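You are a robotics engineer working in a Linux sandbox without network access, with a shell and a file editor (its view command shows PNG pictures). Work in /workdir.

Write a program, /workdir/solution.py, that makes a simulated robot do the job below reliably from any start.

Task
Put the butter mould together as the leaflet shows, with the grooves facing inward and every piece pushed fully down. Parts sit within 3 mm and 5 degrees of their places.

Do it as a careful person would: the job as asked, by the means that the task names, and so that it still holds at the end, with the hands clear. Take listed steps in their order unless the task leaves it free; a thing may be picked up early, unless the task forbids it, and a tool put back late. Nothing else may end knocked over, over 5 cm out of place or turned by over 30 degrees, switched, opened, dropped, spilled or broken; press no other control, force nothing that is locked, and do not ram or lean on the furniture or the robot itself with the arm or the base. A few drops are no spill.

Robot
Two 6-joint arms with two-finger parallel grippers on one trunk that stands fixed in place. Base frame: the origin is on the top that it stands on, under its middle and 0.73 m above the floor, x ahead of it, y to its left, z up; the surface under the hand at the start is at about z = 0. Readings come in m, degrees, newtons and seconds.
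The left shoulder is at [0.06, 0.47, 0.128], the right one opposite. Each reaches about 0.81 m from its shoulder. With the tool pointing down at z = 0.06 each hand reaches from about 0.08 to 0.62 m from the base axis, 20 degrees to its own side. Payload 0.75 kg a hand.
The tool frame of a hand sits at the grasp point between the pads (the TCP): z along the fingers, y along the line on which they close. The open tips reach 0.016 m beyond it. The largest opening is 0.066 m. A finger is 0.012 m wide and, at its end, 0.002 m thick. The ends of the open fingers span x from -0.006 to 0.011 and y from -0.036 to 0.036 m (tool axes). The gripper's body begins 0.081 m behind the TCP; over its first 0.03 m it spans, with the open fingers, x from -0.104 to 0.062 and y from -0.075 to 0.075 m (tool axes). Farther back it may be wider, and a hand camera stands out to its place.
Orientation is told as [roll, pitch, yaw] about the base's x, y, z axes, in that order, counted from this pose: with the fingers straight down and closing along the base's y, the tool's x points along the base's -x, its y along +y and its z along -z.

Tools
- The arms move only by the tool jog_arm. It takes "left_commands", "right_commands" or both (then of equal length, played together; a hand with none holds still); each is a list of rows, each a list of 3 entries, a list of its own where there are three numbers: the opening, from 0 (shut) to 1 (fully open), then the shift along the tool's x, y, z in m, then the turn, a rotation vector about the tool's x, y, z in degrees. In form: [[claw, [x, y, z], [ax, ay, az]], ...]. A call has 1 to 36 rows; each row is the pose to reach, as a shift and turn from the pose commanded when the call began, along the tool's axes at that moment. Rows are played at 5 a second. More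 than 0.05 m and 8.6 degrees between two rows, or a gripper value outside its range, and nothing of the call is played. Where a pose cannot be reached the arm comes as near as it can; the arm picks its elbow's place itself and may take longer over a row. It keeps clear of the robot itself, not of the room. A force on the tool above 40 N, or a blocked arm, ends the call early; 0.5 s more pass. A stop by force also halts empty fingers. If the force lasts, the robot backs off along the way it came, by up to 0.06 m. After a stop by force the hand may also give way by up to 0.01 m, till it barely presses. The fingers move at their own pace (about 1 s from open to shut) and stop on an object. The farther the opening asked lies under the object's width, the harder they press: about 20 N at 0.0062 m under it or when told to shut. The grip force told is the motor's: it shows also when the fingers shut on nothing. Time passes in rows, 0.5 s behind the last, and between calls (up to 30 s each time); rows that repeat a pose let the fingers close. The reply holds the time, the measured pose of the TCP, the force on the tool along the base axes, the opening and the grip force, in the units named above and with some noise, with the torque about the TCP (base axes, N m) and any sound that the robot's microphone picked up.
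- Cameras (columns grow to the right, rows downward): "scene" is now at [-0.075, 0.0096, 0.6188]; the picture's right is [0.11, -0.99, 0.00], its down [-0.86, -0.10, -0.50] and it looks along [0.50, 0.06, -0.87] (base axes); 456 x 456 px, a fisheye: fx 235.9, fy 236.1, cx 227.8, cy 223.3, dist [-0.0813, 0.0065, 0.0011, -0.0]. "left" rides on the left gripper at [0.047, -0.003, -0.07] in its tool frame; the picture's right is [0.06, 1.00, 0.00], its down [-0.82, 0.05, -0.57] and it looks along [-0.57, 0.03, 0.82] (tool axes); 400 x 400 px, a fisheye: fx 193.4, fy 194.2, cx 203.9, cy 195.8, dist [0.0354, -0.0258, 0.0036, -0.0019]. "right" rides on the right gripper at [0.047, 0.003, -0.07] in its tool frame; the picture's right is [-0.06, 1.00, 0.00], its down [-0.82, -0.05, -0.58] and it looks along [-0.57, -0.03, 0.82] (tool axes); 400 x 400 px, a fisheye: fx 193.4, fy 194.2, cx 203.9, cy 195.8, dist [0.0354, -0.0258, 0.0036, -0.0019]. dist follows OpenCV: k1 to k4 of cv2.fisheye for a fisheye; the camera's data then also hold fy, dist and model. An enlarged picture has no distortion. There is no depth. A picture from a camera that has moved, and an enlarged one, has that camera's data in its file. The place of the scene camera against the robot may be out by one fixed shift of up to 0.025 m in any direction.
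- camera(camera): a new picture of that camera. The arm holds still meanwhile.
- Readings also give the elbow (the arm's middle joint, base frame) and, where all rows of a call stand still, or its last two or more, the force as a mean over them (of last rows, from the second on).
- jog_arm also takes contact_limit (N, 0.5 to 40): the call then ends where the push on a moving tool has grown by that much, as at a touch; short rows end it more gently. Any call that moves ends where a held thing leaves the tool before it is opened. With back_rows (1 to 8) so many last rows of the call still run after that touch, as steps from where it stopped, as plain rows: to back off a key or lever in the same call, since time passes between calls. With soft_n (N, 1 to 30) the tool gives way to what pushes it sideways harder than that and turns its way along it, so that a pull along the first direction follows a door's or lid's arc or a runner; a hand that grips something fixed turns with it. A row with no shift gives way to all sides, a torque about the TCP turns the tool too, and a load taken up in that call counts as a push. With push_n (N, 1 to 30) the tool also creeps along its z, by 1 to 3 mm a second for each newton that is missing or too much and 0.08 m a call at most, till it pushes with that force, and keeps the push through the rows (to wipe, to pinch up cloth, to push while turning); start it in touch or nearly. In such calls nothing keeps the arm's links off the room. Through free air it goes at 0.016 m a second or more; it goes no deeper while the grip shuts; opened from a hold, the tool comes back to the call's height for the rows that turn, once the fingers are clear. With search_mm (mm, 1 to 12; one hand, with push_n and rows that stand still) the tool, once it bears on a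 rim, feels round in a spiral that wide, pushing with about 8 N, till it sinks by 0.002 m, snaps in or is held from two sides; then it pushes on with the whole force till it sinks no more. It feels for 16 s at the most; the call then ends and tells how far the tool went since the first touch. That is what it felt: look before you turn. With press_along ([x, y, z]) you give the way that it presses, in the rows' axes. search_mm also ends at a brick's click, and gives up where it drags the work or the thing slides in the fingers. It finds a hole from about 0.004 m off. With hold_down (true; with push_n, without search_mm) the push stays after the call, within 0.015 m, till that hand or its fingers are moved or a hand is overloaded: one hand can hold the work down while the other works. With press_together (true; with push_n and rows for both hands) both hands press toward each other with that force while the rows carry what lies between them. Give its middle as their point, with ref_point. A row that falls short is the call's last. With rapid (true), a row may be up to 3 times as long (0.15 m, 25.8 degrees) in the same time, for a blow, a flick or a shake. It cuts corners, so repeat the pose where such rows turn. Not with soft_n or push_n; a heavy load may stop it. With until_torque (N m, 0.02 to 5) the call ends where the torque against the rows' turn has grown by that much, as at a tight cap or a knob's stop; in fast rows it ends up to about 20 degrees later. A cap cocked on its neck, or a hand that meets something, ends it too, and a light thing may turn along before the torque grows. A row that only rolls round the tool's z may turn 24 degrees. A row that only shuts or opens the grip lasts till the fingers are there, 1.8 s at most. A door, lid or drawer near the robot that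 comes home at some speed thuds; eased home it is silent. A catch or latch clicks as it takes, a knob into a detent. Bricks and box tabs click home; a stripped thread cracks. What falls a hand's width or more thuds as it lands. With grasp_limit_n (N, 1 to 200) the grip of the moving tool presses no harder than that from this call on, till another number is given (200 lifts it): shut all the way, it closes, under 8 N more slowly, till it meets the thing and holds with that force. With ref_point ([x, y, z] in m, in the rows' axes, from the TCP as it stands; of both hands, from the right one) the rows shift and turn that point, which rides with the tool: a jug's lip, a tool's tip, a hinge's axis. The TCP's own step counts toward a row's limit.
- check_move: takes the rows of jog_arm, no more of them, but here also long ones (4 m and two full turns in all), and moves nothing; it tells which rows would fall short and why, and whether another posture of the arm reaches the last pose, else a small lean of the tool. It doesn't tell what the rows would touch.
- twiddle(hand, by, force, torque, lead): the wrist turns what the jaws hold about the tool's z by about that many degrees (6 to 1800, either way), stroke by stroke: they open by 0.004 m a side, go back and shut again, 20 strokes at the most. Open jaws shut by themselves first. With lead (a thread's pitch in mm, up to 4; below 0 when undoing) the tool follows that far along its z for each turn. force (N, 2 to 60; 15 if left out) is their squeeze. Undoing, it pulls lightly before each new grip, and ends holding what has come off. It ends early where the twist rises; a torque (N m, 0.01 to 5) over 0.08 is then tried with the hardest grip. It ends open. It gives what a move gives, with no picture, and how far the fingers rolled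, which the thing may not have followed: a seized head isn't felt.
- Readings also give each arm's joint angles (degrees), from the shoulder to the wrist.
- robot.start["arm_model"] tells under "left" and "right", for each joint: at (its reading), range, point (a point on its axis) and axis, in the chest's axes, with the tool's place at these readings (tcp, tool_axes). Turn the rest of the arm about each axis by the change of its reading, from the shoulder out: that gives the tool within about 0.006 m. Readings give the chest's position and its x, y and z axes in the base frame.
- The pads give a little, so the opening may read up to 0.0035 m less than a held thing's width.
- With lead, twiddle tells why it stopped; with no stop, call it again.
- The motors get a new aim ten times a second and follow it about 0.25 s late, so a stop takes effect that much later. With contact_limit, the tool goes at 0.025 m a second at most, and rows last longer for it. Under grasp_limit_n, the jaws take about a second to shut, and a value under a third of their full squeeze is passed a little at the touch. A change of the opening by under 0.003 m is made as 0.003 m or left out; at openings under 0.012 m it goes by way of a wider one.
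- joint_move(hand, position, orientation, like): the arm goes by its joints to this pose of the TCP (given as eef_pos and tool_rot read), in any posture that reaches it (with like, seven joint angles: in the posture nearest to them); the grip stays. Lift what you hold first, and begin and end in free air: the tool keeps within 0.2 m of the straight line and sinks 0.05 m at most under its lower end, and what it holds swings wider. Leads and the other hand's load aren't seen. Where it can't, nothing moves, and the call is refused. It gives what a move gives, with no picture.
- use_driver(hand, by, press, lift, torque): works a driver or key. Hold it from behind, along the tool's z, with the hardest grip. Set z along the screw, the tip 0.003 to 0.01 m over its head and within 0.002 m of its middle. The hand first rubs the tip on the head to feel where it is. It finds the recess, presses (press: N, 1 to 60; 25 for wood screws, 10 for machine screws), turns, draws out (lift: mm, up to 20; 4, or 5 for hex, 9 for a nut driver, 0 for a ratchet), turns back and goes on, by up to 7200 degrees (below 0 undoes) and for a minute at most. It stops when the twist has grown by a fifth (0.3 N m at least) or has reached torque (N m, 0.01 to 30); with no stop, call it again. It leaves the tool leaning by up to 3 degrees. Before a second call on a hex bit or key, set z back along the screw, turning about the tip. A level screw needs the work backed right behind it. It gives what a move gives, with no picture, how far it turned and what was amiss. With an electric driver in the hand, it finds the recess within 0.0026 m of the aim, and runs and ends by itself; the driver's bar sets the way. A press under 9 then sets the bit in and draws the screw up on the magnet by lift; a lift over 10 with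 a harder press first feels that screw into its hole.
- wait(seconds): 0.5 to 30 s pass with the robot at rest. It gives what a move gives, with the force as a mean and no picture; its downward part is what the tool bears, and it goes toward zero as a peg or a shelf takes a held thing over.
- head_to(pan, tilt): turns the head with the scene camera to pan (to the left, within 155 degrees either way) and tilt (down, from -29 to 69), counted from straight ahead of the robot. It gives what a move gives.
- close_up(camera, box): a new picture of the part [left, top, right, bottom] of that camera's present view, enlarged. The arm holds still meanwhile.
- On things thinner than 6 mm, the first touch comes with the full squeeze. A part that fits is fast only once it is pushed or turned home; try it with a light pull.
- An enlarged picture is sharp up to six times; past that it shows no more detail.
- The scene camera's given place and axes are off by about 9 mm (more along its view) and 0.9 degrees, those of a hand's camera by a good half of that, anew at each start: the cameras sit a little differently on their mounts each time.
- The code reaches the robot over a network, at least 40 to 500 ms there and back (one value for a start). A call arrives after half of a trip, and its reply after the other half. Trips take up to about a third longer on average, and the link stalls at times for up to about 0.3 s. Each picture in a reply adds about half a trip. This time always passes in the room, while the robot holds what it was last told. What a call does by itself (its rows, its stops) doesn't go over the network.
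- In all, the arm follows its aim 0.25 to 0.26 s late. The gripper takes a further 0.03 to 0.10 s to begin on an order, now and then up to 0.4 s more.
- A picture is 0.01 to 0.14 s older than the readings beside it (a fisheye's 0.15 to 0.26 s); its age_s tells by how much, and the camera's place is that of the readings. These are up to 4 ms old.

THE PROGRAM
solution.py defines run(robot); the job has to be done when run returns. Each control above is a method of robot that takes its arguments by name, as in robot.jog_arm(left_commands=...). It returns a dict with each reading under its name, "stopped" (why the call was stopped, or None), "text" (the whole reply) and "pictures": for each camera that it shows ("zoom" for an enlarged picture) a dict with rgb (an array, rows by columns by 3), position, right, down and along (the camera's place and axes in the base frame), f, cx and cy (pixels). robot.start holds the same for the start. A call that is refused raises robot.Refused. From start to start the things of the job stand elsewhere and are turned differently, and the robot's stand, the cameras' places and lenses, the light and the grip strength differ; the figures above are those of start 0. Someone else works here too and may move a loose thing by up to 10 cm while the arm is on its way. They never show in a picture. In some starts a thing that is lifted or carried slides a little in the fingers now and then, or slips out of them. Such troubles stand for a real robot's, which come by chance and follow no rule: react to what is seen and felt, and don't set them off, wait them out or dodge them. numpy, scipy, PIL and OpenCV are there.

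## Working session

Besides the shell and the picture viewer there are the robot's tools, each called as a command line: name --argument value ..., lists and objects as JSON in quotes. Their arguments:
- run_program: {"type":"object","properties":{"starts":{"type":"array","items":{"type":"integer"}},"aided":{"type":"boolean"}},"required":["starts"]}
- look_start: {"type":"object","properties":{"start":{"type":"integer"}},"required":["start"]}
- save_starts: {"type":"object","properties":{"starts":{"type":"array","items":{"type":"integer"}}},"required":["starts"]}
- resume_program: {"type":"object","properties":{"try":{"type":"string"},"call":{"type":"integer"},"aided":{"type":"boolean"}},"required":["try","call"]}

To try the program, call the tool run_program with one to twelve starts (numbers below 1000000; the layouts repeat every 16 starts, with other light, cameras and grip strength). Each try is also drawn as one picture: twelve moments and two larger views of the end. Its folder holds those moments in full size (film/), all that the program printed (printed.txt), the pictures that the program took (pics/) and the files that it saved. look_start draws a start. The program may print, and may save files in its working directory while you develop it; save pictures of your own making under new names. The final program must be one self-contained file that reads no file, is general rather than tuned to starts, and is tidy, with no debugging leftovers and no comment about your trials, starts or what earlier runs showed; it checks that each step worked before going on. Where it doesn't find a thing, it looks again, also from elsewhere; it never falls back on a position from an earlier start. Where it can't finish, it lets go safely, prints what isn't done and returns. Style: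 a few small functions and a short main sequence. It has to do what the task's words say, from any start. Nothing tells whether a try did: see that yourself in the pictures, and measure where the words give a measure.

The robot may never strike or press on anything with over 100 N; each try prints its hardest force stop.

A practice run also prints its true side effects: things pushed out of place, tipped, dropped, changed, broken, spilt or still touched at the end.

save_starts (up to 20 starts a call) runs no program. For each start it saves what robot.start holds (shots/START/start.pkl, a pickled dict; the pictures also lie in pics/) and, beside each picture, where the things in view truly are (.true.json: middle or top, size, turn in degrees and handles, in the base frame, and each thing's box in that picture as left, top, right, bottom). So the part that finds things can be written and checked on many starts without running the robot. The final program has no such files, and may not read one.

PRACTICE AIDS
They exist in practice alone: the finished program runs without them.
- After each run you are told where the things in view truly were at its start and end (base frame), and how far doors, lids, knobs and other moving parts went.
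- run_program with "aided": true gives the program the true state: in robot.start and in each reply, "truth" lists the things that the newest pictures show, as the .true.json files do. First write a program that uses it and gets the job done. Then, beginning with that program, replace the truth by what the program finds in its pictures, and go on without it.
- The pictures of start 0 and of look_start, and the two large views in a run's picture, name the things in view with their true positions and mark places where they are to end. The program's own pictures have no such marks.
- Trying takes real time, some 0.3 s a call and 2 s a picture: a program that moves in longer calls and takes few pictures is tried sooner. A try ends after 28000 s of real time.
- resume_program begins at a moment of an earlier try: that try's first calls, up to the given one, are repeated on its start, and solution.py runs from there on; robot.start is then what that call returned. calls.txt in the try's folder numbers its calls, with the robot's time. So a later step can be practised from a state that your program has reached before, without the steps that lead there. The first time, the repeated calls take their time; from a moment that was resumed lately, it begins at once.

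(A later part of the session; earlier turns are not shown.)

```bash
cd /workdir; cat src/c_arm.py
```

```text
# ---------------------------------------------------------------- the arms

UPPER_ARM, FOREARM, WRIST, KINK = np.hypot(0.3, 0.06), 0.3, 0.2, np.arctan2(0.06, 0.3)
LIMITS = DEG * np.array([(-165, 165), (-85, 78), (8, 160), (-165, 165), (-100, 121), (-168, 168)])
FINGERS_DOWN = np.diag([-1.0, 1, -1, 1])
FULL_OPENING = 66 * MM
FINGERTIP = np.array([2.8, 0, 16]) * MM
FINGER = Shape([], rough=[block((-2, 8), (0, 2.3), (16, -45), (-25, 30), (5.5, 29)),
                          block((-25, 30), (5.5, 31), (-45, -78))], spacing=1.5 * MM)
PALM = Shape([], rough=[block((-28, 30), (-80, 80), (-78, -104)), block((30, 62), (-18, 18), (-72, -100)),
                        block((-110, -30), (-27, 27), (-92, -150)), block((-32, 32), (-36, 36), (-104, -200))])
LINKS = (Shape([], rough=[block((-60, 35), (-35, 35), (150, 335))]),
         Shape([], rough=[block((-35, 35), (-38, 38), (-30, 335))]))


def finger_marks():
    """The finger with the three edges that outline it for its own hand's camera."""
    shape = Shape([], rough=[block((0, 1), (1, 2), (0, 1))])
    lines = MM * np.array([[(-14.5, 3.5, -20), (-1.65, 0, 16)], [(-1.65, 0, 16), (7.2, 0, 16)],
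                           [(8.25, 1.9, 16), (15.4, 17.8, -20)]])
    shape.points = np.vstack([np.linspace(a, b, 30)[1:-1] for a, b in lines])
    shape.tangents = np.repeat([(b - a) / norm(b - a) for a, b in lines], 28, 0)
    return shape


def gripper(hand, opening, finger=FINGER):
    return [Frame('palm', None, hand, PALM, 2 * MM)] + [
        Frame('finger', np.diag([1.0, s, 1, 1]) @ shift(y=opening / 2), hand, finger, 1 * MM) for s in SIDES]


def link_poses(shoulder, q):
    upper = shift(*shoulder) @ turn('z', q[0]) @ turn('y', q[1])
    fore = upper @ shift(z=UPPER_ARM) @ turn('y', q[2])
    wrist = fore @ shift(z=FOREARM) @ turn('z', q[3]) @ turn('y', q[4]) @ turn('z', q[5])
    return upper, fore, wrist @ shift(z=WRIST)


def joints_for(shoulder, pose):
    """Joint angles for a tool pose; the elbow straightens where the pose is out of reach."""
    x, y, z = pose[:3, 3] - WRIST * pose[:3, 2] - shoulder
    waist = np.arctan2(y, x)
    elbow = np.arccos(np.clip((x * x + y * y + z * z - UPPER_ARM ** 2 - FOREARM ** 2)
                              / (2 * UPPER_ARM * FOREARM), -1, 1))
    lean = (np.arctan2(np.hypot(x, y), z)
            - np.arctan2(FOREARM * np.sin(elbow), UPPER_ARM + FOREARM * np.cos(elbow)))
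    rest = (turn('z', waist) @ turn('y', lean + elbow)).T @ pose
    side = 1 if abs(np.arctan2(rest[1, 2], rest[0, 2])) < 120 * DEG else -1
    return np.array([waist, lean, elbow, np.arctan2(side * rest[1, 2], side * rest[0, 2]),
                     side * np.arccos(np.clip(rest[2, 2], -1, 1)), np.arctan2(side * rest[2, 1], -side * rest[2, 0])])


def within_reach(q):
    return bool(((q > LIMITS[:, 0]) & (q < LIMITS[:, 1])).all())


def listed(values):
    return [float(v) for v in values]


class Arm:
    """One arm. `hand` is where its tool truly is: the readings, corrected by what its camera saw."""

    FRICTION = DEG * np.array([0.25, 0.4, 0.44, 0.11, 0.11, 0.24])
    BIAS_DOUBT = np.r_[DEG * np.array([0.7, 0.5, 0.5, 2.5, 2.5, 2.5]), MM * np.array([13, 13, 4])]
    GAP_DOUBT = spread(2.5, 0.55)

    def __init__(self, robot, name):
        self.robot, self.name = robot, name
        self.shoulder = np.add(robot.start['chest position'], robot.start['arm_model'][name]['point'][1])
        self.hand = Frame(name + ' hand')
        self.grip = Frame(name + ' grip', shift(*FINGERTIP), self.hand)
        self.held, self.grasp, self.claw = None, None, 1.0
        self.bias, self.bias_doubt = np.zeros(9), np.diag(self.BIAS_DOUBT ** 2)
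        self.gap, self.learnt_at = np.zeros(6), np.full(6, np.inf)
        self.droop = DEG * np.array([0, 0.75, 0.55, 0, 0, 0])
        self.read(robot.start)
        self.aim, self.lag = None, np.zeros(6)
        self.camera = Frame(name, inv(self.hand.pose) @ camera_pose(robot.start['pictures'][name]), self.hand)

    def read(self, reply):
        pose = shift(*reply[self.name + '_eef_pos'])
        pose[:3, :3] = Rotation.from_euler('xyz', reply[self.name + '_tool_rot'], degrees=True).as_matrix()
        self.q = joints_for(self.shoulder, pose @ FINGERS_DOWN)
        self.opening, self.support = reply[self.name + '_opening'], reply[self.name + '_force'][2]
        self.hand.local = self.tool_at(self.q)
        self.reply = reply

    def model(self, q, change=0):
        """The tool's pose by the joints' offsets and the shoulder's shift, as far as they are known."""
        bias = self.bias + change
        return link_poses(self.shoulder + bias[6:], q + bias[:6])[2]

    def tool_at(self, q):
        return nudged(self.model(q), self.gap)

    def joints(self, pose):
        """The joint readings at which the tool truly has this pose."""
        return joints_for(self.shoulder + self.bias[6:], nudged(pose, -self.gap)) - self.bias[:6]

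    def hand_doubt(self):
        """How the hand's pose depends on the bias, and the covariance of that pose."""
        slopes = np.array([step_between(self.model(self.q), self.model(self.q, d)) for d in 1e-5 * np.eye(9)]).T / 1e-5
        return slopes, slopes @ self.bias_doubt @ slopes.T + np.diag(self.GAP_DOUBT ** 2)

    def doubt(self):
        return np.sqrt(np.diag(self.hand_doubt()[1]))

    def learn(self):
        """Takes over the hand's seen pose; in a new posture it also improves the bias."""
        if abs(self.q - self.learnt_at).max() > 15 * DEG:
            slopes, doubt = self.hand_doubt()
            surprise = step_between(self.model(self.q), self.hand.pose)
            gain = self.bias_doubt @ slopes.T @ inv(doubt) / max(1, surprise @ inv(doubt) @ surprise / 16)
            self.bias, self.bias_doubt = self.bias + gain @ surprise, self.bias_doubt - gain @ slopes @ self.bias_doubt
            self.learnt_at = self.q
        self.gap = step_between(self.model(self.q), self.hand.pose)

    def body(self, q=None, opening=None):
        """Links, palm and fingers, as they are or as they would be at other joint readings."""
        hand = self.hand if q is None else Frame('hand', self.tool_at(q))
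        links = link_poses(self.shoulder, (self.q if q is None else q) + self.bias[:6])
        return ([Frame('link', pose, None, shape, 5 * MM) for pose, shape in zip(links, LINKS)]
                + gripper(hand, self.opening if opening is None else opening))

    def load(self, q):
        """The held part as it would be at these joint readings."""
        if not self.held:
            return []
        return [Frame('load', self.tool_at(q) @ inv(self.hand.pose) @ self.held.pose, shape=self.held.shape)]

    def finish(self, reply):
        self.read(reply)
        if reply['stopped']:
            self.aim = None
            raise Trouble(f'{self.name} arm stopped: {reply["stopped"]}')

    def command(self, aim):
        """Sends the motors to an aim, by the joints."""
        pose = link_poses(self.shoulder, aim)[2]
        mirror = -1 if self.name == 'left' else 1
        like = np.array([mirror * aim[0], aim[1] - KINK, 0, aim[2] + KINK, mirror * aim[3], aim[4], mirror * aim[5]])
        angles = Rotation.from_matrix((pose @ FINGERS_DOWN)[:3, :3]).as_euler('xyz', degrees=True)
        try:
            reply = self.robot.joint_move(hand=self.name, position=listed(pose[:3, 3]),
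                                          orientation=listed(angles), like=listed(like / DEG))
        except self.robot.Refused as refusal:
            raise Trouble(f'{self.name} arm refused to move: {refusal}') from refusal
        self.aim = aim
        self.finish(reply)

    def swing(self, q):
        """Goes by the joints to these readings, allowing for droop and friction."""
        travel = q - self.q
        self.lag = self.FRICTION * np.clip(travel / DEG, -1, 1)
        self.command(q - self.droop + self.lag)
        self.droop = np.where(abs(travel) > 1.5 * DEG, self.q - self.aim + self.lag, self.droop)

    def relax(self):
        """Stops pressing on anything."""
        self.swing(self.q)

    def glide(self, step, speed=0.05, **limits):
        """Moves the tool straight by a shift and turn along the base's axes, taking up the joints' play first."""
        if self.aim is None:
            self.relax()
        slack = np.r_[self.q[0], (self.aim - self.lag)[1:]]
        start, here = (link_poses(self.shoulder, q)[2] for q in (self.aim, slack))
        count = int(np.clip(np.ceil(max(norm(step[:3]) * 5 / speed, norm(step[3:]) / (4 * DEG))), 1, 30))
        path = np.array([joints_for(self.shoulder, nudged(here, share * step))
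                         for share in np.linspace(0, 1, count + 1)])
        self.lag = self.FRICTION * np.sign(path[-1] - path[0]) * (abs(path[-1] - path[0]) > 0.1 * DEG)
        self.aim = path[-1] + self.lag
        steps = [step_between(np.eye(4), inv(start) @ link_poses(self.shoulder, q + self.lag)[2]) for q in path]
        rows = [[float(self.claw), listed(s[:3]), listed(s[3:] / DEG)] for s in steps]
        self.finish(self.robot.jog_arm(**{self.name + '_commands': rows}, **limits))

    def open_to(self, width):
        self.claw = min(1, width / FULL_OPENING)
        self.glide(np.zeros(6))

    def arrive(self, pose, badness):
        """Comes down to a pose, again and again till the joints stop close enough to it."""
        q = self.joints(pose)
        away = self.joints(shift(z=12 * MM) @ pose) - q
        away = np.where(away < -0.02 * DEG, -1, 1) * np.maximum(abs(away), 2 * self.FRICTION + 0.5 * DEG)
        for attempt in range(7):
            self.lag = -self.FRICTION * np.sign(away)
            aim = q - self.droop + self.lag
            self.command(aim + away)
            self.command(aim)
            print('   arrive', attempt, (step_between(pose, self.hand.pose) / spread(1, 1)).round(2), round(badness(), 2))  #D
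            if (self.hand.pose - pose)[2, 3] > (8 if attempt else 16) * MM:
                raise Trouble(f'something is in the way of the {self.name} hand')
            self.droop = self.droop + (self.q - q) / (1.4 + 0.5 * attempt)
            if badness() < 1 + 0.15 * attempt:
                return
```

```bash
cd /workdir; cat src/f_task.py
```

```text
# ---------------------------------------------------------------- handling the parts

SEAT = {LONG_BOARD: (0, 34.5, 20), END_BOARD: (60, 0, 28), YOKE: (81, 0, 46), PRESSER: (0, 0, 68)}
INSERTION = {LONG_BOARD: 14 * MM, END_BOARD: 52 * MM, YOKE: 34 * MM, PRESSER: 12 * MM}


def free_seats(bench, shape):
    """Poses in the base's frame where a part of this shape belongs and none sits yet."""
    taken = [t.local for t in bench.things if t.parent is bench.base and t.shape is shape]
    seats = [turn('z', side) @ shift(*MM * np.array(SEAT[shape])) @ turn('z', flip)
             for side in (0, np.pi) for flip in ((-np.pi / 2, np.pi / 2) if shape in (END_BOARD, YOKE) else (0,))]
    return [seat for seat in seats if all(norm((seat - other)[:2, 3]) > 20 * MM for other in taken)]


def adapted(bench, shape, seat):
    """A seat in the room, moved as far as the boards that take the part are seen to stand off their own seats."""
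    if shape is LONG_BOARD:
        return bench.base.pose @ seat
    a, b = (apply(t.local @ inv(t.home), seat[:3, 3] + t.home[:3, 3] * [0, 1, 0]) for t in bench.long_boards)
    middle, yaw = (a + b) / 2, -np.arctan((b - a)[0] / (b - a)[1])
    if shape is PRESSER:
        middle[0], yaw = np.mean([t.local[0, 3] for t in bench.end_boards]), 0
    return bench.base.pose @ nudged(seat, np.r_[middle - seat[:3, 3], 0, 0, yaw])


def offset(pose, reference):
    """The shift and turn of a pose from another, along that one's axes."""
    return step_between(np.eye(4), inv(reference) @ pose)


def misfit(part, pose):
    """How far the part's lowest corners are from where a pose has them, along that pose's axes."""
    corners = apply(pose, part.shape.corners.reshape(-1, 3))
    corners = corners[corners[:, 2] < corners[:, 2].min() + 2 * MM]
    return abs((apply(part.pose @ inv(pose), corners) - corners) @ pose[:3, :3]).max(0)


def upward(height):
    return np.array([0, 0, height, 0, 0, 0])


def forward(arm, distance):
    return np.r_[distance * arm.hand.pose[:3, 2], 0, 0, 0]


def tool_for(arm, pose):
    """The tool pose that gives the held part this pose."""
    return pose @ inv(arm.held.pose) @ arm.hand.pose


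def close_in(bench, arm, part, grasp):
    """Brings the open fingers to just before a part, by sight."""
    arms = [a for a in bench.arms if a is arm or a.held is part]
    sideways = min(2 * MM, (grasp.opening - grasp.width) / 5)
    tolerance = np.array([4 * MM, sideways, 4 * MM, 2 * DEG, 3 * DEG, 2 * DEG])
    arm.open_to(grasp.opening)
    travel(bench, arm, arm.joints(drawn_back(part.pose @ grasp.tool, grasp, 40 * MM)))
    for attempt in range(5):
        bench.look(arms, part)
        ready = drawn_back(part.pose @ grasp.tool, grasp, 8 * MM)
        print('  pick', offset(arm.hand.pose, ready) / spread(1, 1))  #D
        if (abs(offset(arm.hand.pose, ready)) < tolerance * (1 + 0.2 * attempt)).all():
            return
        arm.arrive(ready, lambda: 1.4 * abs(offset(arm.hand.pose, ready) / tolerance).max())
    raise Trouble(f'cannot get over the {part.name}')


def reach_in(bench, arm, part, grasp):
    close_in(bench, arm, part, grasp)
    arm.glide(forward(arm, -offset(arm.hand.pose, part.pose @ grasp.tool)[2]), speed=0.025, contact_limit=25)


def take(bench, arm, part, grasp):
    """Pinches a part, whether it lies somewhere or the other hand holds it."""
    reach_in(bench, arm, part, grasp)
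    tool = part.pose @ grasp.tool
    for _ in range(3):
        miss = offset(arm.hand.pose, tool)[:3]
        if miss[2] < -min(8 * MM, 0.6 * grasp.depth):
            raise Trouble(f'the fingers do not get round the {part.name}')
        if abs(miss[1]) > 0.8 * MM or abs(miss[2]) > 0.2 * grasp.depth:
            arm.glide(np.r_[tool[:3, :3] @ miss * -0.8, 0, 0, 0])
    arm.open_to(0)
    miss = offset(arm.hand.pose, tool)
    print('  closed', arm.opening, arm.reply[arm.name + '_grip_force'], miss / spread(1, 1))  #D
    if abs(arm.opening - grasp.width) > 4.5 * MM:
        raise Trouble(f'missed the {part.name}')
    arm.grip.local = shift(*FINGERTIP)
    part.put(arm.hand.pose @ inv(grasp.tool @ nudged(np.eye(4), miss * [1, 0, 1, 0, 1, 0])), arm.grip)
    arm.held, arm.grasp = part, grasp


def get_clear(bench, arm):
    """Lifts a loaded hand, or draws an empty one back, till there is room around it."""
    others = [t for t in bench.everything if t is not arm.held] + [TABLE_TOP]
    for _ in range(3):
        if clearance(arm.body()[2:] + arm.load(arm.q), others) < 12 * MM:
            arm.relax()
            if not arm.held and arm.claw == 0:
                arm.open_to(arm.opening + 14 * MM)
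            arm.glide(upward(LIFT) if arm.held else forward(arm, -LIFT), speed=0.06)


def pick_up(bench, arm, part, grasp):
    try:
        take(bench, arm, part, grasp)
    except Trouble:
        bench.failed.append(part.pose @ grasp.tool)
        if not part.parent:
            bench.lost.add(part)
        raise
    get_clear(bench, arm)
    check_grip(bench, arm)


def check_grip(bench, arm):
    part, fit = arm.held, Fit({arm.grip: GRIP_DOUBT})
    seen = fit.solve([bench.view(arm.camera, [part])], [part], bench.known, (1, 2, 2, 3, 4))
    print('  lifted', support(seen), step_between(inv(arm.grasp.tool), inv(arm.hand.pose) @ part.pose) / spread(1, 1))  #D
    if support(seen) < 0.45:
        fit.restore(fit.expected)
    return support(seen) >= 0.45


def let_go(arm):
    """Opens the fingers and draws them back off what they held."""
    arm.held = None
    arm.relax()
    arm.open_to(arm.opening + 14 * MM)
    arm.glide(forward(arm, -arm.grasp.depth - 20 * MM), speed=0.08)


def push_down(arm, pose):
    """Lowers the held part step by step till the arm presses on it."""
    aim, unsupported = (arm.held.pose - pose)[2, 3], arm.support
    for _ in range(12):
        drop = np.clip(aim + 6 * MM, 4 * MM, 12 * MM)
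        arm.glide(upward(-drop), speed=0.02)
        aim -= drop
        short = (arm.held.pose - pose)[2, 3] - aim
        print('  down', offset(arm.held.pose, pose) / spread(1, 1), round(arm.support - unsupported, 1))  #D
        if short > 15 * MM or short > 4 * MM and arm.support - unsupported > 7:
            return


def insert(bench, arm, seat):
    """Lines the held part up over its seat, pushes it down, and lets go once it is seen to be in."""
    part, above, aside = arm.held, shift(z=INSERTION[arm.held.shape] + 4 * MM), np.zeros(2)
    hover = Frame('load', above @ bench.base.pose @ seat, shape=part.shape)
    travel(bench, arm, arm.joints(tool_for(arm, shift(z=18 * MM) @ hover.pose)))
    busy = arm.body(arm.joints(tool_for(arm, hover.pose)))
    arms = bench.arms if watch(bench, bench.other(arm), hover, busy, (22, 32, 42), 0.2 * bench.setbacks) else [arm]
    arms = sorted(arms, key=lambda a: a is not arm)
    for _ in range(10):
        bench.look(arms, bench.base)
        goal = adapted(bench, part.shape, seat) @ shift(*aside)
        print('  hover', offset(part.pose, above @ goal) / spread(1, 1), 'goal', offset(goal, bench.base.pose @ seat) / spread(1, 1))  #D

        def badness():
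            return (misfit(part, above @ goal) / [0.55 * MM, 0.55 * MM, 2.5 * MM]).max()
        far = badness() > 6
        if badness() > 1.2:
            arm.arrive(tool_for(arm, above @ goal), badness)
        if far:
            continue
        push_down(arm, goal)
        bench.look(arms, bench.base)
        off = offset(part.pose, bench.base.pose @ seat)
        print('  seat', off / spread(1, 1))  #D
        if off[2] < 2.5 * MM and norm(off[:2]) < 4 * MM:
            return release(bench, arms, seat)
        aside = np.clip(aside - np.clip(0.25 * off[:2], -0.5 * MM, 0.5 * MM), -1 * MM, 1 * MM)
        arm.relax()
        arm.glide(upward((above @ goal - part.pose)[2, 3] + 8 * MM))
    raise Trouble(f'the {part.name} does not go in')


def release(bench, arms, seat):
    part = arms[0].held
    part.put(bench.base.pose @ seat, bench.base)
    let_go(arms[0])
    bench.look(arms, part, loose=part)
    off = offset(part.local, seat)
    print('  released', off / spread(1, 1))  #D
    if off[2] > 3 * MM or norm(off[:2]) > 5 * MM:
        part.put(part.pose)
        raise Trouble(f'the {part.name} did not stay down')


def set_down(bench, arm, spot):
    part, hover = arm.held, shift(z=10 * MM) @ spot
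    travel(bench, arm, arm.joints(tool_for(arm, shift(z=30 * MM) @ spot)))
    check_grip(bench, arm)
    arm.arrive(tool_for(arm, hover), lambda: misfit(part, hover).max() / (3.5 * MM))
    push_down(arm, spot)
    level = nudged(part.pose, tilt_of(part.pose))
    part.put(shift(z=-part.shape.bottom(level)) @ level)
    let_go(arm)


def put_away(bench, arm):
    """Lays the held part on the table with the side up by which it is held."""
    part, hold = arm.held, present_hold(arm)
    attitude = min((turn('x', roll * DEG) for roll in range(0, 360, 90)), key=lambda a: lean_of(a @ hold[2].tool))
    way = spare_spot(bench, part, [hold], attitude)
    if not way:
        raise Trouble(f'no room to put the {part.name} down')
    set_down(bench, arm, way.pose)


def hand_over(bench, giver):
    """Has the other hand take the held part by its top."""
    part, hold = giver.held, present_hold(giver)[2]
    way = meeting(bench, part, giver, hold)
    if not way:
        return put_away(bench, giver)
    print('MEET', way.cost, way.grasp.tool[:3, 3], lean_of(way.grasp.tool) / DEG, way.pose[:3, 3])  #D
    travel(bench, giver, giver.joints(way.pose @ hold.tool))
    take(bench, way.arm, part, way.grasp)
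    let_go(giver)


def shove(bench, part, way):
    print('PLAN', part.name, way.arm.name, 'fallen tilt', 0, 'SHOVE', (way.pose - part.pose)[:3, 3])  #D
    reach_in(bench, way.arm, part, way.grasp)
    bench.lost.add(part)
    way.arm.glide(step_between(part.pose, way.pose), contact_limit=25)


def retrieve(bench, part):
    """Gets a fallen part into a hand that holds it by its top, or first pushes it out into the open."""
    choice = list(odd_grasps(part))
    holds = list(itertools.islice(free_holds(bench, part, part.pose, choice), 50))
    needed = holds[0][0] - 3 if holds else np.inf
    ways = [way for way in itertools.islice(shoves(bench, part, choice), 12 * int(needed > 4)) if way.cost < needed]
    if ways:
        return shove(bench, part, min(ways, key=first))
    if not holds:
        raise Trouble(f'no way to get hold of the {part.name}')
    _, arm, grasp = min(holds, key=lambda hold: hold[0] + (meeting(bench, part, *hold[1:]) or [20])[0])
    print('PLAN', part.name, arm.name, 'fallen tilt', round(lean_of(part.pose @ grasp.tool) / DEG), round(grasp.width / MM), np.array([grasp.opening, grasp.depth]) / MM, apply(grasp.tool, FINGERTIP) / MM, grasp.tool[:3, 1:3].T.ravel())  #D
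    pick_up(bench, arm, part, grasp)
    hand_over(bench, arm)


# ---------------------------------------------------------------- the job

def hunt(bench, thing, overview):
    """Searches for a lost thing with the scene camera, and then with the hands' cameras from several sides."""
    last, parent = thing.pose, thing.parent
    overview.forget(sightings([overview], bench.things, bench.known))
    guesses = bench.guesses(thing, overview, last)
    for attempt, pose in enumerate([guesses[0], guesses[0], last]):
        sight = Frame('sight', pose, shape=thing.shape)
        arms = sorted((a for a in bench.arms if not a.held), key=lambda a: norm(a.shoulder - pose[:3, 3]))
        arm = arms[attempt % len(arms)]
        arm.open_to(FULL_OPENING)
        if watch(bench, arm, sight, bench.other(arm).body(), (45, 58), 0.3 * (attempt + bench.setbacks)):
            bench.read(bench.robot.wait(seconds=1))
            view = bench.view(arm.camera, [sight], 50 if attempt < 2 else 200)
            bench.register(arm, view)
            if not bench.identify(thing, guesses, overview, arm, view):
                bench.identify(thing, bench.guesses(thing, view, last), overview, arm, view)
            park(bench, arm)
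        if thing not in bench.lost:
            for seat in free_seats(bench, thing.shape) if thing in bench.parts else []:
                if thing.shape.apart(thing.pose, bench.base.pose @ seat) < 4 * MM:
                    thing.put(bench.base.pose @ seat, bench.base)
            return
    thing.put(last, parent)


def notice_drop(bench, arm):
    part = arm.held
    if part and arm.opening < arm.grasp.width - 4.5 * MM:
        part.put(shift(z=-part.shape.bottom(part.pose)) @ part.pose)
        bench.lost.add(part)
        arm.held = None


def take_stock(bench):
    """Gets the hands out of the way and brings up to date where everything is."""
    bench.read(bench.robot.wait(seconds=1))
    for step in (notice_drop, get_clear, park):
        for arm in sorted(bench.arms, key=lambda a: a.held is not None):
            step(bench, arm)
    overview = bench.survey()
    for thing in sorted(bench.everything[1:], key=lambda t: t.parent is not None):
        if thing in bench.lost and thing.parent:
            bench.check(thing, overview)
        if thing in bench.lost:
            hunt(bench, thing, overview)
    if bench.base in bench.lost:
        raise Trouble('cannot find the base')
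    if not bench.setbacks and bench.lost.isdisjoint(bench.parts):
        bench.earlier = overview


def calibrate_hand(bench, arm):
    """Shows a hand its own fingers over the base, and the base itself."""
    middle = bench.base.pose[:3, 3] + [0, 0, 0.03]
    bearing = np.arctan2(*(middle - arm.shoulder)[1::-1])
    arm.open_to(30 * MM)
    for swerve in (0, 20, -20, 40, -40):
        travel(bench, arm, viewpoint(arm, middle, bearing + swerve * DEG, 45 * DEG, 0.22, above=0))
        bench.read(bench.robot.wait(seconds=1))
        if bench.calibrate(arm):
            arm.open_to(FULL_OPENING)
            bench.look([arm], bench.base)
            return park(bench, arm)
    raise Trouble(f'the {arm.name} camera does not show the fingers')


def calibrate(bench):
    """Calibrates both hands, and takes the error that they share out of the scene camera's place."""
    for arm in bench.arms:
        calibrate_hand(bench, arm)
    shared = -np.mean([arm.bias[6:] for arm in bench.arms], 0) * [1, 1, 0]
    for frame in [bench.scene] + [t for t in bench.everything if not t.parent]:
        frame.local = shift(*shared) @ frame.local
    for arm in bench.arms:
        arm.bias[6:] += shared


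def undone(bench):
    return [part for part in bench.parts if part.parent is not bench.base or part in bench.lost]


def in_the_way(bench):
    """The seated parts that have to come out again because an earlier one has left its seat."""
    rank = list(SEAT).index
    return [t for t in bench.parts if t not in undone(bench) and rank(t.shape) > rank(undone(bench)[0].shape)]


def next_carry(bench, part, holds):
    if part.parent is bench.base:
        return spare_spot(bench, part, holds[:12], np.eye(4))
    seats = [bench.base.pose @ seat for seat in free_seats(bench, part.shape)]
    return plan(bench, part, holds, seats, INSERTION[part.shape] + 22 * MM)


def deliver(bench, way):
    if way.arm.held.shape.bottom(way.pose) > 10 * MM:
        insert(bench, way.arm, inv(bench.base.pose) @ way.pose)
    else:
        set_down(bench, way.arm, way.pose)


def fetch(bench, part):
    way = next_carry(bench, part, list(free_holds(bench, part, part.pose, grasps(part.shape))))
    if not way:
        return retrieve(bench, part)
    print('PLAN', part.name, way.arm.name, round(way.cost, 2), 'tilt', round(lean_of(way.grasp.tool) / DEG), way.pose[:3, 3])  #D
    pick_up(bench, way.arm, part, way.grasp)
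    deliver(bench, way)


def carry_on(bench, arm):
    """Goes on with a part that a hand holds already, or lays it down if it is held badly or not due."""
    part = arm.held
    if not check_grip(bench, arm) or in_the_way(bench) or part.shape is not undone(bench)[0].shape:
        put_away(bench, arm)
        bench.lost.add(part)
    elif way := next_carry(bench, part, [present_hold(arm)]):
        print('PLAN', part.name, way.arm.name, round(way.cost, 2), 'tilt', round(lean_of(way.grasp.tool) / DEG), way.pose[:3, 3])  #D
        deliver(bench, way)
    else:
        hand_over(bench, arm)


def advance(bench):
    """Takes the job one carry further. Tells whether there was anything left to do."""
    if not undone(bench):
        return False
    due, holders = undone(bench)[0], [arm for arm in bench.arms if arm.held]
    if holders:
        carry_on(bench, holders[0])
    elif due in bench.lost:
        raise Trouble(f'cannot find the {due.name}')
    else:
        fetch(bench, [due, *in_the_way(bench)][-1])
    return True


def persist(bench, step):
    """Takes stock and does a step, and does both again as long as there is hope."""
    for bench.setbacks in range(8):
        try:
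            take_stock(bench)
            return step(bench)
        except Trouble as trouble:
            print('Setback:', trouble)
    raise Trouble('too many setbacks')


def give_up(bench):
    """Lays down whatever is held and moves the hands clear, as far as that goes."""
    for step in (notice_drop, get_clear, put_away, park):
        for arm in bench.arms:
            try:
                if arm.held or step is not put_away:
                    step(bench, arm)
            except Trouble as trouble:
                print('While giving up:', trouble)


def run(robot):
    bench = Bench(robot)
    robot.head_to(pan=0, tilt=60)
    robot.wait(seconds=0.5)
    bench.scene.local = camera_pose(robot.camera(camera='scene')['pictures']['scene'])
    try:
        persist(bench, calibrate)
        if all(persist(bench, advance) for _ in range(50)):
            raise Trouble('no end to the carrying')
    except Trouble as trouble:
        print('Giving up:', trouble)
        give_up(bench)
    left = ', '.join(part.name for part in undone(bench))
    print(f'Not in place: {left}.' if left else 'The mould is put together.')
```

```bash
cd /workdir; cat src/a_geometry.py; cat src/z_debug.py
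```

```text
"""Puts the butter mould together: long boards, end boards, yokes, presser.

Every part is a model of blocks whose edges are fitted to the pictures. One hand
carries a part while the other watches it from the side.
"""
import itertools
from collections import namedtuple
from functools import lru_cache
from operator import itemgetter

import cv2
import numpy as np
from scipy.sparse.csgraph import dijkstra
from scipy.spatial.transform import Rotation

MM, DEG = 1e-3, np.pi / 180
inv, norm, first = np.linalg.inv, np.linalg.norm, itemgetter(0)
RANDOM = np.random.default_rng(0)


class Trouble(Exception):
    """A step did not go as planned."""


# ---------------------------------------------------------------- geometry

def shift(x=0.0, y=0.0, z=0.0):
    pose = np.eye(4)
    pose[:3, 3] = x, y, z
    return pose


def turn(axis, angle):
    i, j = {'x': (1, 2), 'y': (2, 0), 'z': (0, 1)}[axis]
    pose = np.eye(4)
    pose[i, i] = pose[j, j] = np.cos(angle)
    pose[j, i], pose[i, j] = np.sin(angle), -np.sin(angle)
    return pose


def apply(pose, points):
    return points @ pose[:3, :3].T + pose[:3, 3]


def nudged(pose, step):
    """The pose shifted by step[:3] and turned about its own origin by step[3:]."""
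    result = shift(*(pose[:3, 3] + step[:3]))
    result[:3, :3] = cv2.Rodrigues(np.array(step[3:], float))[0] @ pose[:3, :3]
    return result


def step_between(a, b):
    return np.r_[b[:3, 3] - a[:3, 3], Rotation.from_matrix(b[:3, :3] @ a[:3, :3].T).as_rotvec()]


def moved_about(pose, point, step):
    """The pose turned about one of its points instead."""
    return nudged(pose @ shift(*point), step) @ shift(*-point)


def tilt_of(pose):
    """The turn that brings the pose's steepest axis upright."""
    axis = max(pose[:3, :3].T, key=lambda a: abs(a[2]))
    return np.r_[0, 0, 0, Rotation.align_vectors([[0, 0, np.sign(axis[2])]], [axis])[0].as_rotvec()]


def spread(mm, degrees, flat=False):
    """Uncertainty of a pose; a flat one keeps its height and stays level."""
    return np.repeat([mm * MM, degrees * DEG], 3) * ([1, 1, 1e-4, 1e-4, 1e-4, 1] if flat else 1)


def block(x, y, z, x_end=None, y_end=None):
    """Corners of a block from its ranges in mm; it may taper to other ranges at the second z."""
    faces = sorted([(z[0], x, y), (z[1], x_end or x, y_end or y)])
    return MM * np.array([[[(sorted(xs)[i], sorted(ys)[j], h) for h, xs, ys in faces]
                           for j in (0, 1)] for i in (0, 1)])


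class Shape:
    """A union of blocks, with points along its edges. Rough blocks only hide and collide."""

    def __init__(self, blocks, rough=(), spacing=3 * MM):
        corners = np.array([*blocks, *rough])
        faces = np.stack([corners.take(side, axis) for axis in (1, 2, 3) for side in (0, 1)], 1)
        normals = np.cross(faces[:, :, 1, 1] - faces[:, :, 0, 0], faces[:, :, 1, 0] - faces[:, :, 0, 1])
        middles = faces.mean((2, 3))
        outward = np.sign(((middles - middles.mean(1, keepdims=True)) * normals).sum(2, keepdims=True))
        normals *= outward / norm(normals, axis=2, keepdims=True)
        self.normals = normals.transpose(1, 0, 2).reshape(-1, 3)
        self.offsets = (normals * middles).sum(2).T.reshape(-1, 1)
        self.corners = corners.reshape(-1, 8, 3)
        self.low, self.high = corners.min((0, 1, 2, 3)), corners.max((0, 1, 2, 3))
        self.middle, self.radius = (self.low + self.high) / 2, norm(self.high - self.low) / 2
        self.points, self.tangents = self._edges(corners[:len(blocks)], normals, spacing)
        self.outline = self._edges(corners, normals, max(3 * spacing, self.radius / 12))[0]

    def _edges(self, corners, normals, spacing):
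        found = [np.empty((0, 6))]
        for b, axis, i, j in itertools.product(range(len(corners)), range(3), (0, 1), (0, 1)):
            start, end = np.moveaxis(corners[b], axis, 0)[:, i, j]
            count = max(2, round(norm(end - start) / spacing))
            points = start + np.outer((np.arange(count) + 0.5) / count, end - start)
            m, n = (normals[b, 2 * other + side] for other, side in zip(np.delete(range(3), axis), (i, j)))
            filled = sum(self.distance(points + 5e-5 * (s * m + t * n)) < 0 for s in (-1, 1) for t in (-1, 1))
            found.append(np.c_[points, np.tile((end - start) / norm(end - start), (count, 1))][filled % 2 == 1])
        return np.hsplit(np.vstack(found), 2)

    def bottom(self, pose):
        return apply(pose, self.corners)[..., 2].min()

    def apart(self, a, b):
        """How far the corners at one pose are from those at another."""
        return abs(apply(a, self.corners) - apply(b, self.corners)).max()

    def resting(self, attitude):
        """The shape in an attitude, over the origin and touching the table."""
        return shift(*-apply(attitude, self.points.mean(0))[:2], -self.bottom(attitude)) @ attitude

    def distance(self, points):
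        return (self.normals @ points.T - self.offsets).reshape(6, -1, len(points)).max(0).min(0)

    def hides(self, eye, points, margin):
        """Which points lie behind the shape, grown by the margin, as seen from the eye."""
        rate = self.normals @ (points - eye).T
        reach = (self.offsets + margin - (self.normals @ eye)[:, None]) / (rate + 1e-12)
        enter = np.where(rate + 1e-12 < 0, reach, -9).reshape(6, -1, len(points)).max(0)
        leave = np.where(rate + 1e-12 > 0, reach, 9).reshape(6, -1, len(points)).min(0)
        return ((enter < leave) & (enter > 0) & (enter < 0.998)).any(0)


class Frame:
    """A pose that hangs on a parent frame (None: the robot's base) and may carry a shape."""

    def __init__(self, name, local=None, parent=None, shape=None, margin=-0.03 * MM):
        self.name, self.parent, self.shape, self.margin = name, parent, shape, margin
        self.local = self.home = np.eye(4) if local is None else local

    @property
    def parent_pose(self):
        return self.parent.pose if self.parent else np.eye(4)

    @property
    def pose(self):
        return self.parent_pose @ self.local

    @property
    def chain(self):
        return [self] + (self.parent.chain if self.parent else [])

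    @property
    def lies_flat(self):
        return abs(self.pose[2, :3]).max() > 1 - 1e-5 and abs(self.shape.bottom(self.pose)) < 1 * MM

    def put(self, pose, parent=None):
        self.parent = parent
        self.local = self.home = inv(self.parent_pose) @ pose


def clearance(movers, obstacles):
    """The least gap between two lists of frames with shapes, up to 5 cm."""
    least = 0.05
    fixed = [(b.shape, inv(b.pose)) for b in obstacles]
    for a in movers:
        pose = a.pose
        for shape, back in fixed:
            relative = back @ pose
            middle = apply(relative, a.shape.middle)
            if norm(middle - middle.clip(shape.low, shape.high)) < a.shape.radius + least:
                least = min(least, shape.distance(apply(relative, a.shape.outline)).min(),
                            a.shape.distance(apply(inv(relative), shape.outline)).min())
    return least


# ---------------------------------------------------------------- the things, in mm from their feet

SIDES = (-1, 1)
BASE = Shape(
    [block((-130, 130), (-75, 75), (0, 20)), block((-103, 103), (-26.75, 26.75), (20, 28)),
     block((-54, 54), (-26.5, 26.5), (28, 34))]
    + [block((-130, 130), (42.25 * s, 75 * s), (20, 28)) for s in SIDES]
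    + [block((103 * s, 130 * s), (-42.25, 42.25), (20, 28)) for s in SIDES])
LONG_BOARD = Shape(
    [block((-54.25, 54.25), (-7, 7), (0, 60))]
    + [block((a * s, b * s), (face, 7), (0, top)) for s in SIDES for a, b, face, top in
       ((54.25, 65.75, -2, 60), (65.75, 71, -7, 60), (71, 91, -7, 52), (91, 102, -7, 60))])
END_BOARD = Shape([block((-31.5, 31.5), (-4.9, 4.9), (0.3, 51.7))], spacing=2 * MM)
YOKE = Shape([block((-42.7, 42.7), (-8.6, 8.6), (26.6, 50.6))]
             + [block((42.7 * s, 54.6 * s), (-8.6, 8.6), (0.3, 50.6)) for s in SIDES], spacing=2 * MM)
PRESSER = Shape(
    [block((-53.5, 53.5), (-26.5, 26.5), (0.5, 12.5)), block((-53.5, 53.5), (-41.5, 41.5), (12.5, 19))],
    rough=[block((-13, 13), (-13, 13), (19, 50))], spacing=2 * MM)
RACK = Shape(
    [block((-115, 115), (-85, 85), (0, 6))]
    + [block((42 * s, 78 * s), y, (6, 16)) for s in SIDES
       for y in ((-85, -67.5), (-52, -8.5), (8.5, 53.5), (65.5, 85))])
LEAFLET = Shape([block((-210, 210), (-96, -93), (0, 120), y_end=(-27, -24))],
                rough=[block((-210, 210), (-27, -24), (120, 265), y_end=(56.4, 59.4))], spacing=5 * MM)
POLE = Shape([], rough=[block((-50, 50), (-50, 50), (0, 45)), block((-35, 32), (-30, 30), (45, 500), (-140, -80))])
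ARM_FOOT = Shape([], rough=[block((-a, a), (-b, b), (0, top)) for a, b, top in (
    (102, 42, 10), (42, 102, 10), (76, 76, 10), (71, 30, 80), (30, 71, 80), (54, 54, 80), (40, 40, 150))]
    + [block((-200, -60), (-55, 55), (0, 70))])
TABLE = Shape([], rough=[block((-100, 800), (-700, 700), (-60, 0))])


# ================================================================ development wrapper
import pickle, time, traceback, builtins, copy
from PIL import Image
np.set_printoptions(precision=2, suppress=True, linewidth=170)
RESUME = None
_log = open('debug.txt', 'w'); _short = []
def print(*a):
    if a[0] == 'Setback:': a = ('TROUBLE',) + a[1:]
    if str(a[0]).startswith(('Not in place', 'The mould is')): a = ('UNDONE', a[0])
    builtins.print(*a, file=_log, flush=True)
    if str(a[0]).split(' ')[0] in ('TROUBLE', 'UNDONE', 'Traceback', 'real', 'Giving', 'While'): builtins.print(*[str(x)[-400:] if a[0] == 'Traceback' else str(x)[:60] for x in a])
class Rec:
    def __init__(self, robot, first=0):
        self.robot = robot; self.log = [('start', {}, robot.start, 0)] + [None] * first; self.start = robot.start; self.Refused = robot.Refused
    def __getattr__(self, name):
        def call(**kw):
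            t = time.time()
            try: r = getattr(self.robot, name)(**kw)
            except self.Refused as e:
                self.log.append((name, kw, {'refused': str(e)}, 0)); raise
            self.log.append((name, kw, r, time.time() - t))
            if r.get('stopped'): print('  [stopped]', len(self.log) - 1, r['stopped'])
            return r
        return call
def frames_of(b): return b.everything + [b.scene] + [f for a in b.arms for f in (a.hand, a.grip, a.camera)]
def snapshot(b):
    F = frames_of(b); ix = lambda f: None if f is None else F.index(f)
    plain = lambda o: {k: v for k, v in vars(o).items() if isinstance(v, (np.ndarray, float, int, bool)) or (k == 'aim')}
    return copy.deepcopy(dict(frames=[(f.local, f.home, ix(f.parent)) for f in F], lost=[ix(t) for t in b.lost], bench=plain(b),
                              arms=[(dict(plain(a), grasp=a.grasp and tuple(a.grasp)), ix(a.held)) for a in b.arms]))
def restore(b, s):
    F = frames_of(b); s = copy.deepcopy(s); get = lambda i: None if i is None else F[i]
    for f, (l, h, p) in zip(F, s['frames']): f.local, f.home, f.parent = l, h, get(p)
    b.lost = {F[i] for i in s['lost']}; vars(b).update(s['bench'])
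    for a, (d, h) in zip(b.arms, s['arms']): vars(a).update(d); a.held = get(h); a.grasp = a.grasp and Grasp(*(a.grasp if len(a.grasp) == 5 else a.grasp[:2] + (a.grasp[1] + .018,) + a.grasp[2:]))
def overlay(view, seen, size=500):
    scale = size / view.size[0]
    im = cv2.resize((255 * (np.clip(view.image, 0, 255) / 255) ** 0.75).astype(np.uint8), None, fx=scale, fy=scale, interpolation=cv2.INTER_CUBIC)
    for s in seen:
        if s.view is not view: continue
        _, _, off, noise = s.errors(3)
        for q, o, n in zip(s.now()[1], off, noise):
            cv2.circle(im, tuple(np.round(((q + .5) * scale - .5) * 16).astype(int)), 12, (0, 255, 0) if abs(o) < 2 * n else (255, 0, 255), -1, cv2.LINE_AA, 4)
    return im
def describe(seen):
    views = list(dict.fromkeys(s.view for s in seen))
    return ' | '.join(v.camera.name + ' ' + ' '.join('%s %d/%.2f' % (s.thing.name[0], len(s.local), support([s])) for s in seen if s.view is v) for v in views)
SNAPS = {}
_look, _run, _survey, _solve, _overview = Bench.look, run, Bench.survey, Fit.solve, Bench.overview
_now = {}
def solve(self, *args):
    seen = _solve(self, *args)
    _now['fit'] = self, self.poses()
    return seen
def report(n):
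    if 'fit' in _now:
        self, poses = _now.pop('fit'); seen = self.seen; kept = self.poses(); self.restore(poses)
        views = list(dict.fromkeys(s.view for s in seen))
        if views: Image.fromarray(np.hstack([overlay(v, seen) for v in views])).save(f'look_{n:03d}.jpg', quality=85)
        m = abs(self.moved()).reshape(-1, 6).max(1)
        print(f'    look {n}:', describe(seen), ' moved', ' '.join('%s %.1f' % (f.name, x) for f, x in zip(self.frames, m) if x > 2))
        self.restore(kept)
def look(self, arms, target, loose=None):
    n = len(self.robot.log) - 1; F = frames_of(self)
    SNAPS['look', n] = (snapshot(self), [self.arms.index(a) for a in arms], F.index(target), loose is not None)
    try: return _look(self, arms, target, loose)
    finally: report(n)
def overview(self):
    _now['view'] = _overview(self); return _now['view']
def survey(self):
    n = len(self.robot.log) - 1; SNAPS['survey', n] = snapshot(self); before = {t: t.pose for t in self.everything}
    _survey(self); v = _now['view']; seen = sightings([v], self.things, self.known)
    Image.fromarray(overlay(v, seen, 1300)).save(f'survey_{n:03d}.jpg', quality=85)
    print(f'    survey {n}:', describe(seen), 'lost', [t.name for t in self.lost],
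          [(t.name, step_between(before[t], t.pose) / spread(1, 1)) for t in self.things if (not t.parent) and 2.5 * MM < norm((before[t] - t.pose)[:3, 3]) and n > 12])
    return v
_take_stock, _identify, _guesses, _hunt, _check_grip, _travel, _get_clear = take_stock, Bench.identify, Bench.guesses, hunt, check_grip, travel, get_clear
def take_stock(bench):
    n = len(bench.robot.log) - 1; SNAPS['stock', n] = snapshot(bench); print('stock', n); save(bench.robot); return _take_stock(bench)
def euler(pose): return Rotation.from_matrix(pose[:3, :3]).as_euler('xyz', degrees=True).round()
def hunt(bench, thing, overview):
    n = len(bench.robot.log) - 1; SNAPS['hunt', n] = (snapshot(bench), bench.everything.index(thing)); print('HUNT', n, thing.name); _hunt(bench, thing, overview)
def guesses(self, thing, view, last):
    t = time.process_time(); g = _guesses(self, thing, view, last)
    print('    guesses', view.camera.name, '%.0f s' % (time.process_time() - t), *[(p[:3, 3] / MM).round().tolist() + euler(p).tolist() for p in g[:2]]); return g
def identify(self, thing, guesses, overview, arm, view):
    n = len(self.robot.log) - 1; r = _identify(self, thing, guesses, overview, arm, view)
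    group = self.group(thing); hand = Fit({arm.hand: arm.doubt() / 2}); solids = self.known + group
    seen = hand.solve([overview, view], group, solids); pixels = overview.project(apply(thing.pose, thing.shape.middle))[0].round().astype(int)
    big = np.pad(overlay(overview, seen, 2 * overview.size[0]), ((250, 250), (250, 250), (0, 0)))
    x, y = np.clip(2 * pixels, 0, 2 * overview.size - 1)
    Image.fromarray(np.hstack([big[y:y + 500, x:x + 500], cv2.resize(overlay(view, seen), (500, 500))])).save(f'hunt_{n:03d}.jpg', quality=85)
    print('IDENT', n, r, (thing.pose[:3, 3] / MM).round(), euler(thing.pose), 'bottom %.1f' % (thing.shape.bottom(thing.pose) / MM), describe(seen), 'merit %.2f' % (evidence(seen) / len(thing.shape.points)))
    hand.restore(hand.expected); return r
DROP = 0
_dice = {}
def drop(bench, arm):
    rng = _dice['rng']; side = rng.normal(size=3) * 0.012 * rng.integers(0, 3); side = inv(arm.hand.pose)[:3, :3] @ (side * [1, 1, 0])
    rows = [[min(1.0, arm.opening / FULL_OPENING + 0.3), listed(side * k), [0, 0, 0]] for k in (0.7, 1.4, 2, 2, 2)]
    bench.robot.jog_arm(**{arm.name + '_commands': rows}); arm.read(bench.robot.jog_arm(**{arm.name + '_commands': [[0, [0, 0, 0], [0, 0, 0]]]})); arm.aim = None
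    _dice['left'] -= 1; raise Trouble('DROPPED on purpose at %s' % (arm.hand.pose[:3, 3] / MM).round())
def travel(bench, arm, goal):
    rng = _dice['rng']
    if arm.held and _dice['left'] > 0 and rng.random() < DROP and arm.held not in _dice['had']:
        _dice['had'].append(arm.held); stops = route(bench, arm, goal); share = rng.choice([0, 0.1, 0.25, 0.4, 0.6]) * len(stops)
        for q in stops[:int(share)]: _travel(bench, arm, q)
        q = arm.q + (share % 1) * (stops[int(share)] - arm.q); arm.swing((arm.q + q) / 2); arm.swing(q); drop(bench, arm)
    _travel(bench, arm, goal)
Bench.look, Bench.survey, Fit.solve, Bench.overview, Bench.identify, Bench.guesses = look, survey, solve, overview, identify, guesses
def save(rb): pickle.dump(rb.log, open('log.pkl', 'wb')); pickle.dump(SNAPS, open('snaps.pkl', 'wb'))
def run(robot):
    rb = Rec(robot, RESUME[1] if RESUME else 0); t = time.time(); c = time.process_time()
    _dice.update(rng=np.random.default_rng(int(robot.start['pictures']['scene']['rgb'].sum()) if not RESUME else 1), left=7, had=[])
    try:
        if RESUME:
            rb.start = pickle.load(open(f'/workdir/runs/{RESUME[0]}/log.pkl', 'rb'))[0][2]; rb.log[0] = ('start', {}, rb.start, 0)
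            bench = Bench(rb); restore(bench, pickle.load(open(f'/workdir/runs/{RESUME[0]}/snaps.pkl', 'rb'))['stock', RESUME[1]])
            for _ in range(RESUME[2]):
                if not persist(bench, advance): break
            print('UNDONE', [p.name for p in undone(bench)])
        else:
            _run(rb)
    except Exception:
        print('Traceback', traceback.format_exc())
    finally:
        print('real %.0f s, cpu %.0f s, calls %d' % (time.time() - t, time.process_time() - c, len(rb.log))); save(rb)
SHOVE = False
_retrieve, _shoved = retrieve, []
def retrieve(bench, part):
    if SHOVE and part not in _shoved:
        _shoved.append(part); ways = list(itertools.islice(shoves(bench, part, list(odd_grasps(part))), 12))
        if ways: return shove(bench, part, min(ways, key=first))
    _retrieve(bench, part)
MOVE = 0
_advance = advance
def advance(bench):
    rng = _dice['rng']
    if undone(bench) and not bench.setbacks and rng.random() < MOVE and not any(a.held for a in bench.arms):
        part = undone(bench)[0]; thing = part.chain[-1] if rng.random() < 0.65 else bench.base
        others = [t for t in bench.things if thing not in t.chain] + bench.fixtures; old = thing.local
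        for _ in range(200):
            a, r = rng.uniform(0, 2 * np.pi), rng.choice([0.012, 0.025, 0.04, 0.06, 0.09])
            thing.local = nudged(old, np.array([r * np.cos(a), r * np.sin(a), 0, 0, 0, rng.choice([0, 0, 8, -15]) * DEG]))
            if clearance(bench.group(thing), others) > 0.01: break
        else: thing.local = old
        print('TROUBLE (belief of %s moved by %s)' % (thing.name, (step_between(old, thing.local) / spread(1, 1))[[0, 1, 5]].round())); bench.earlier = None
    return _advance(bench)
```

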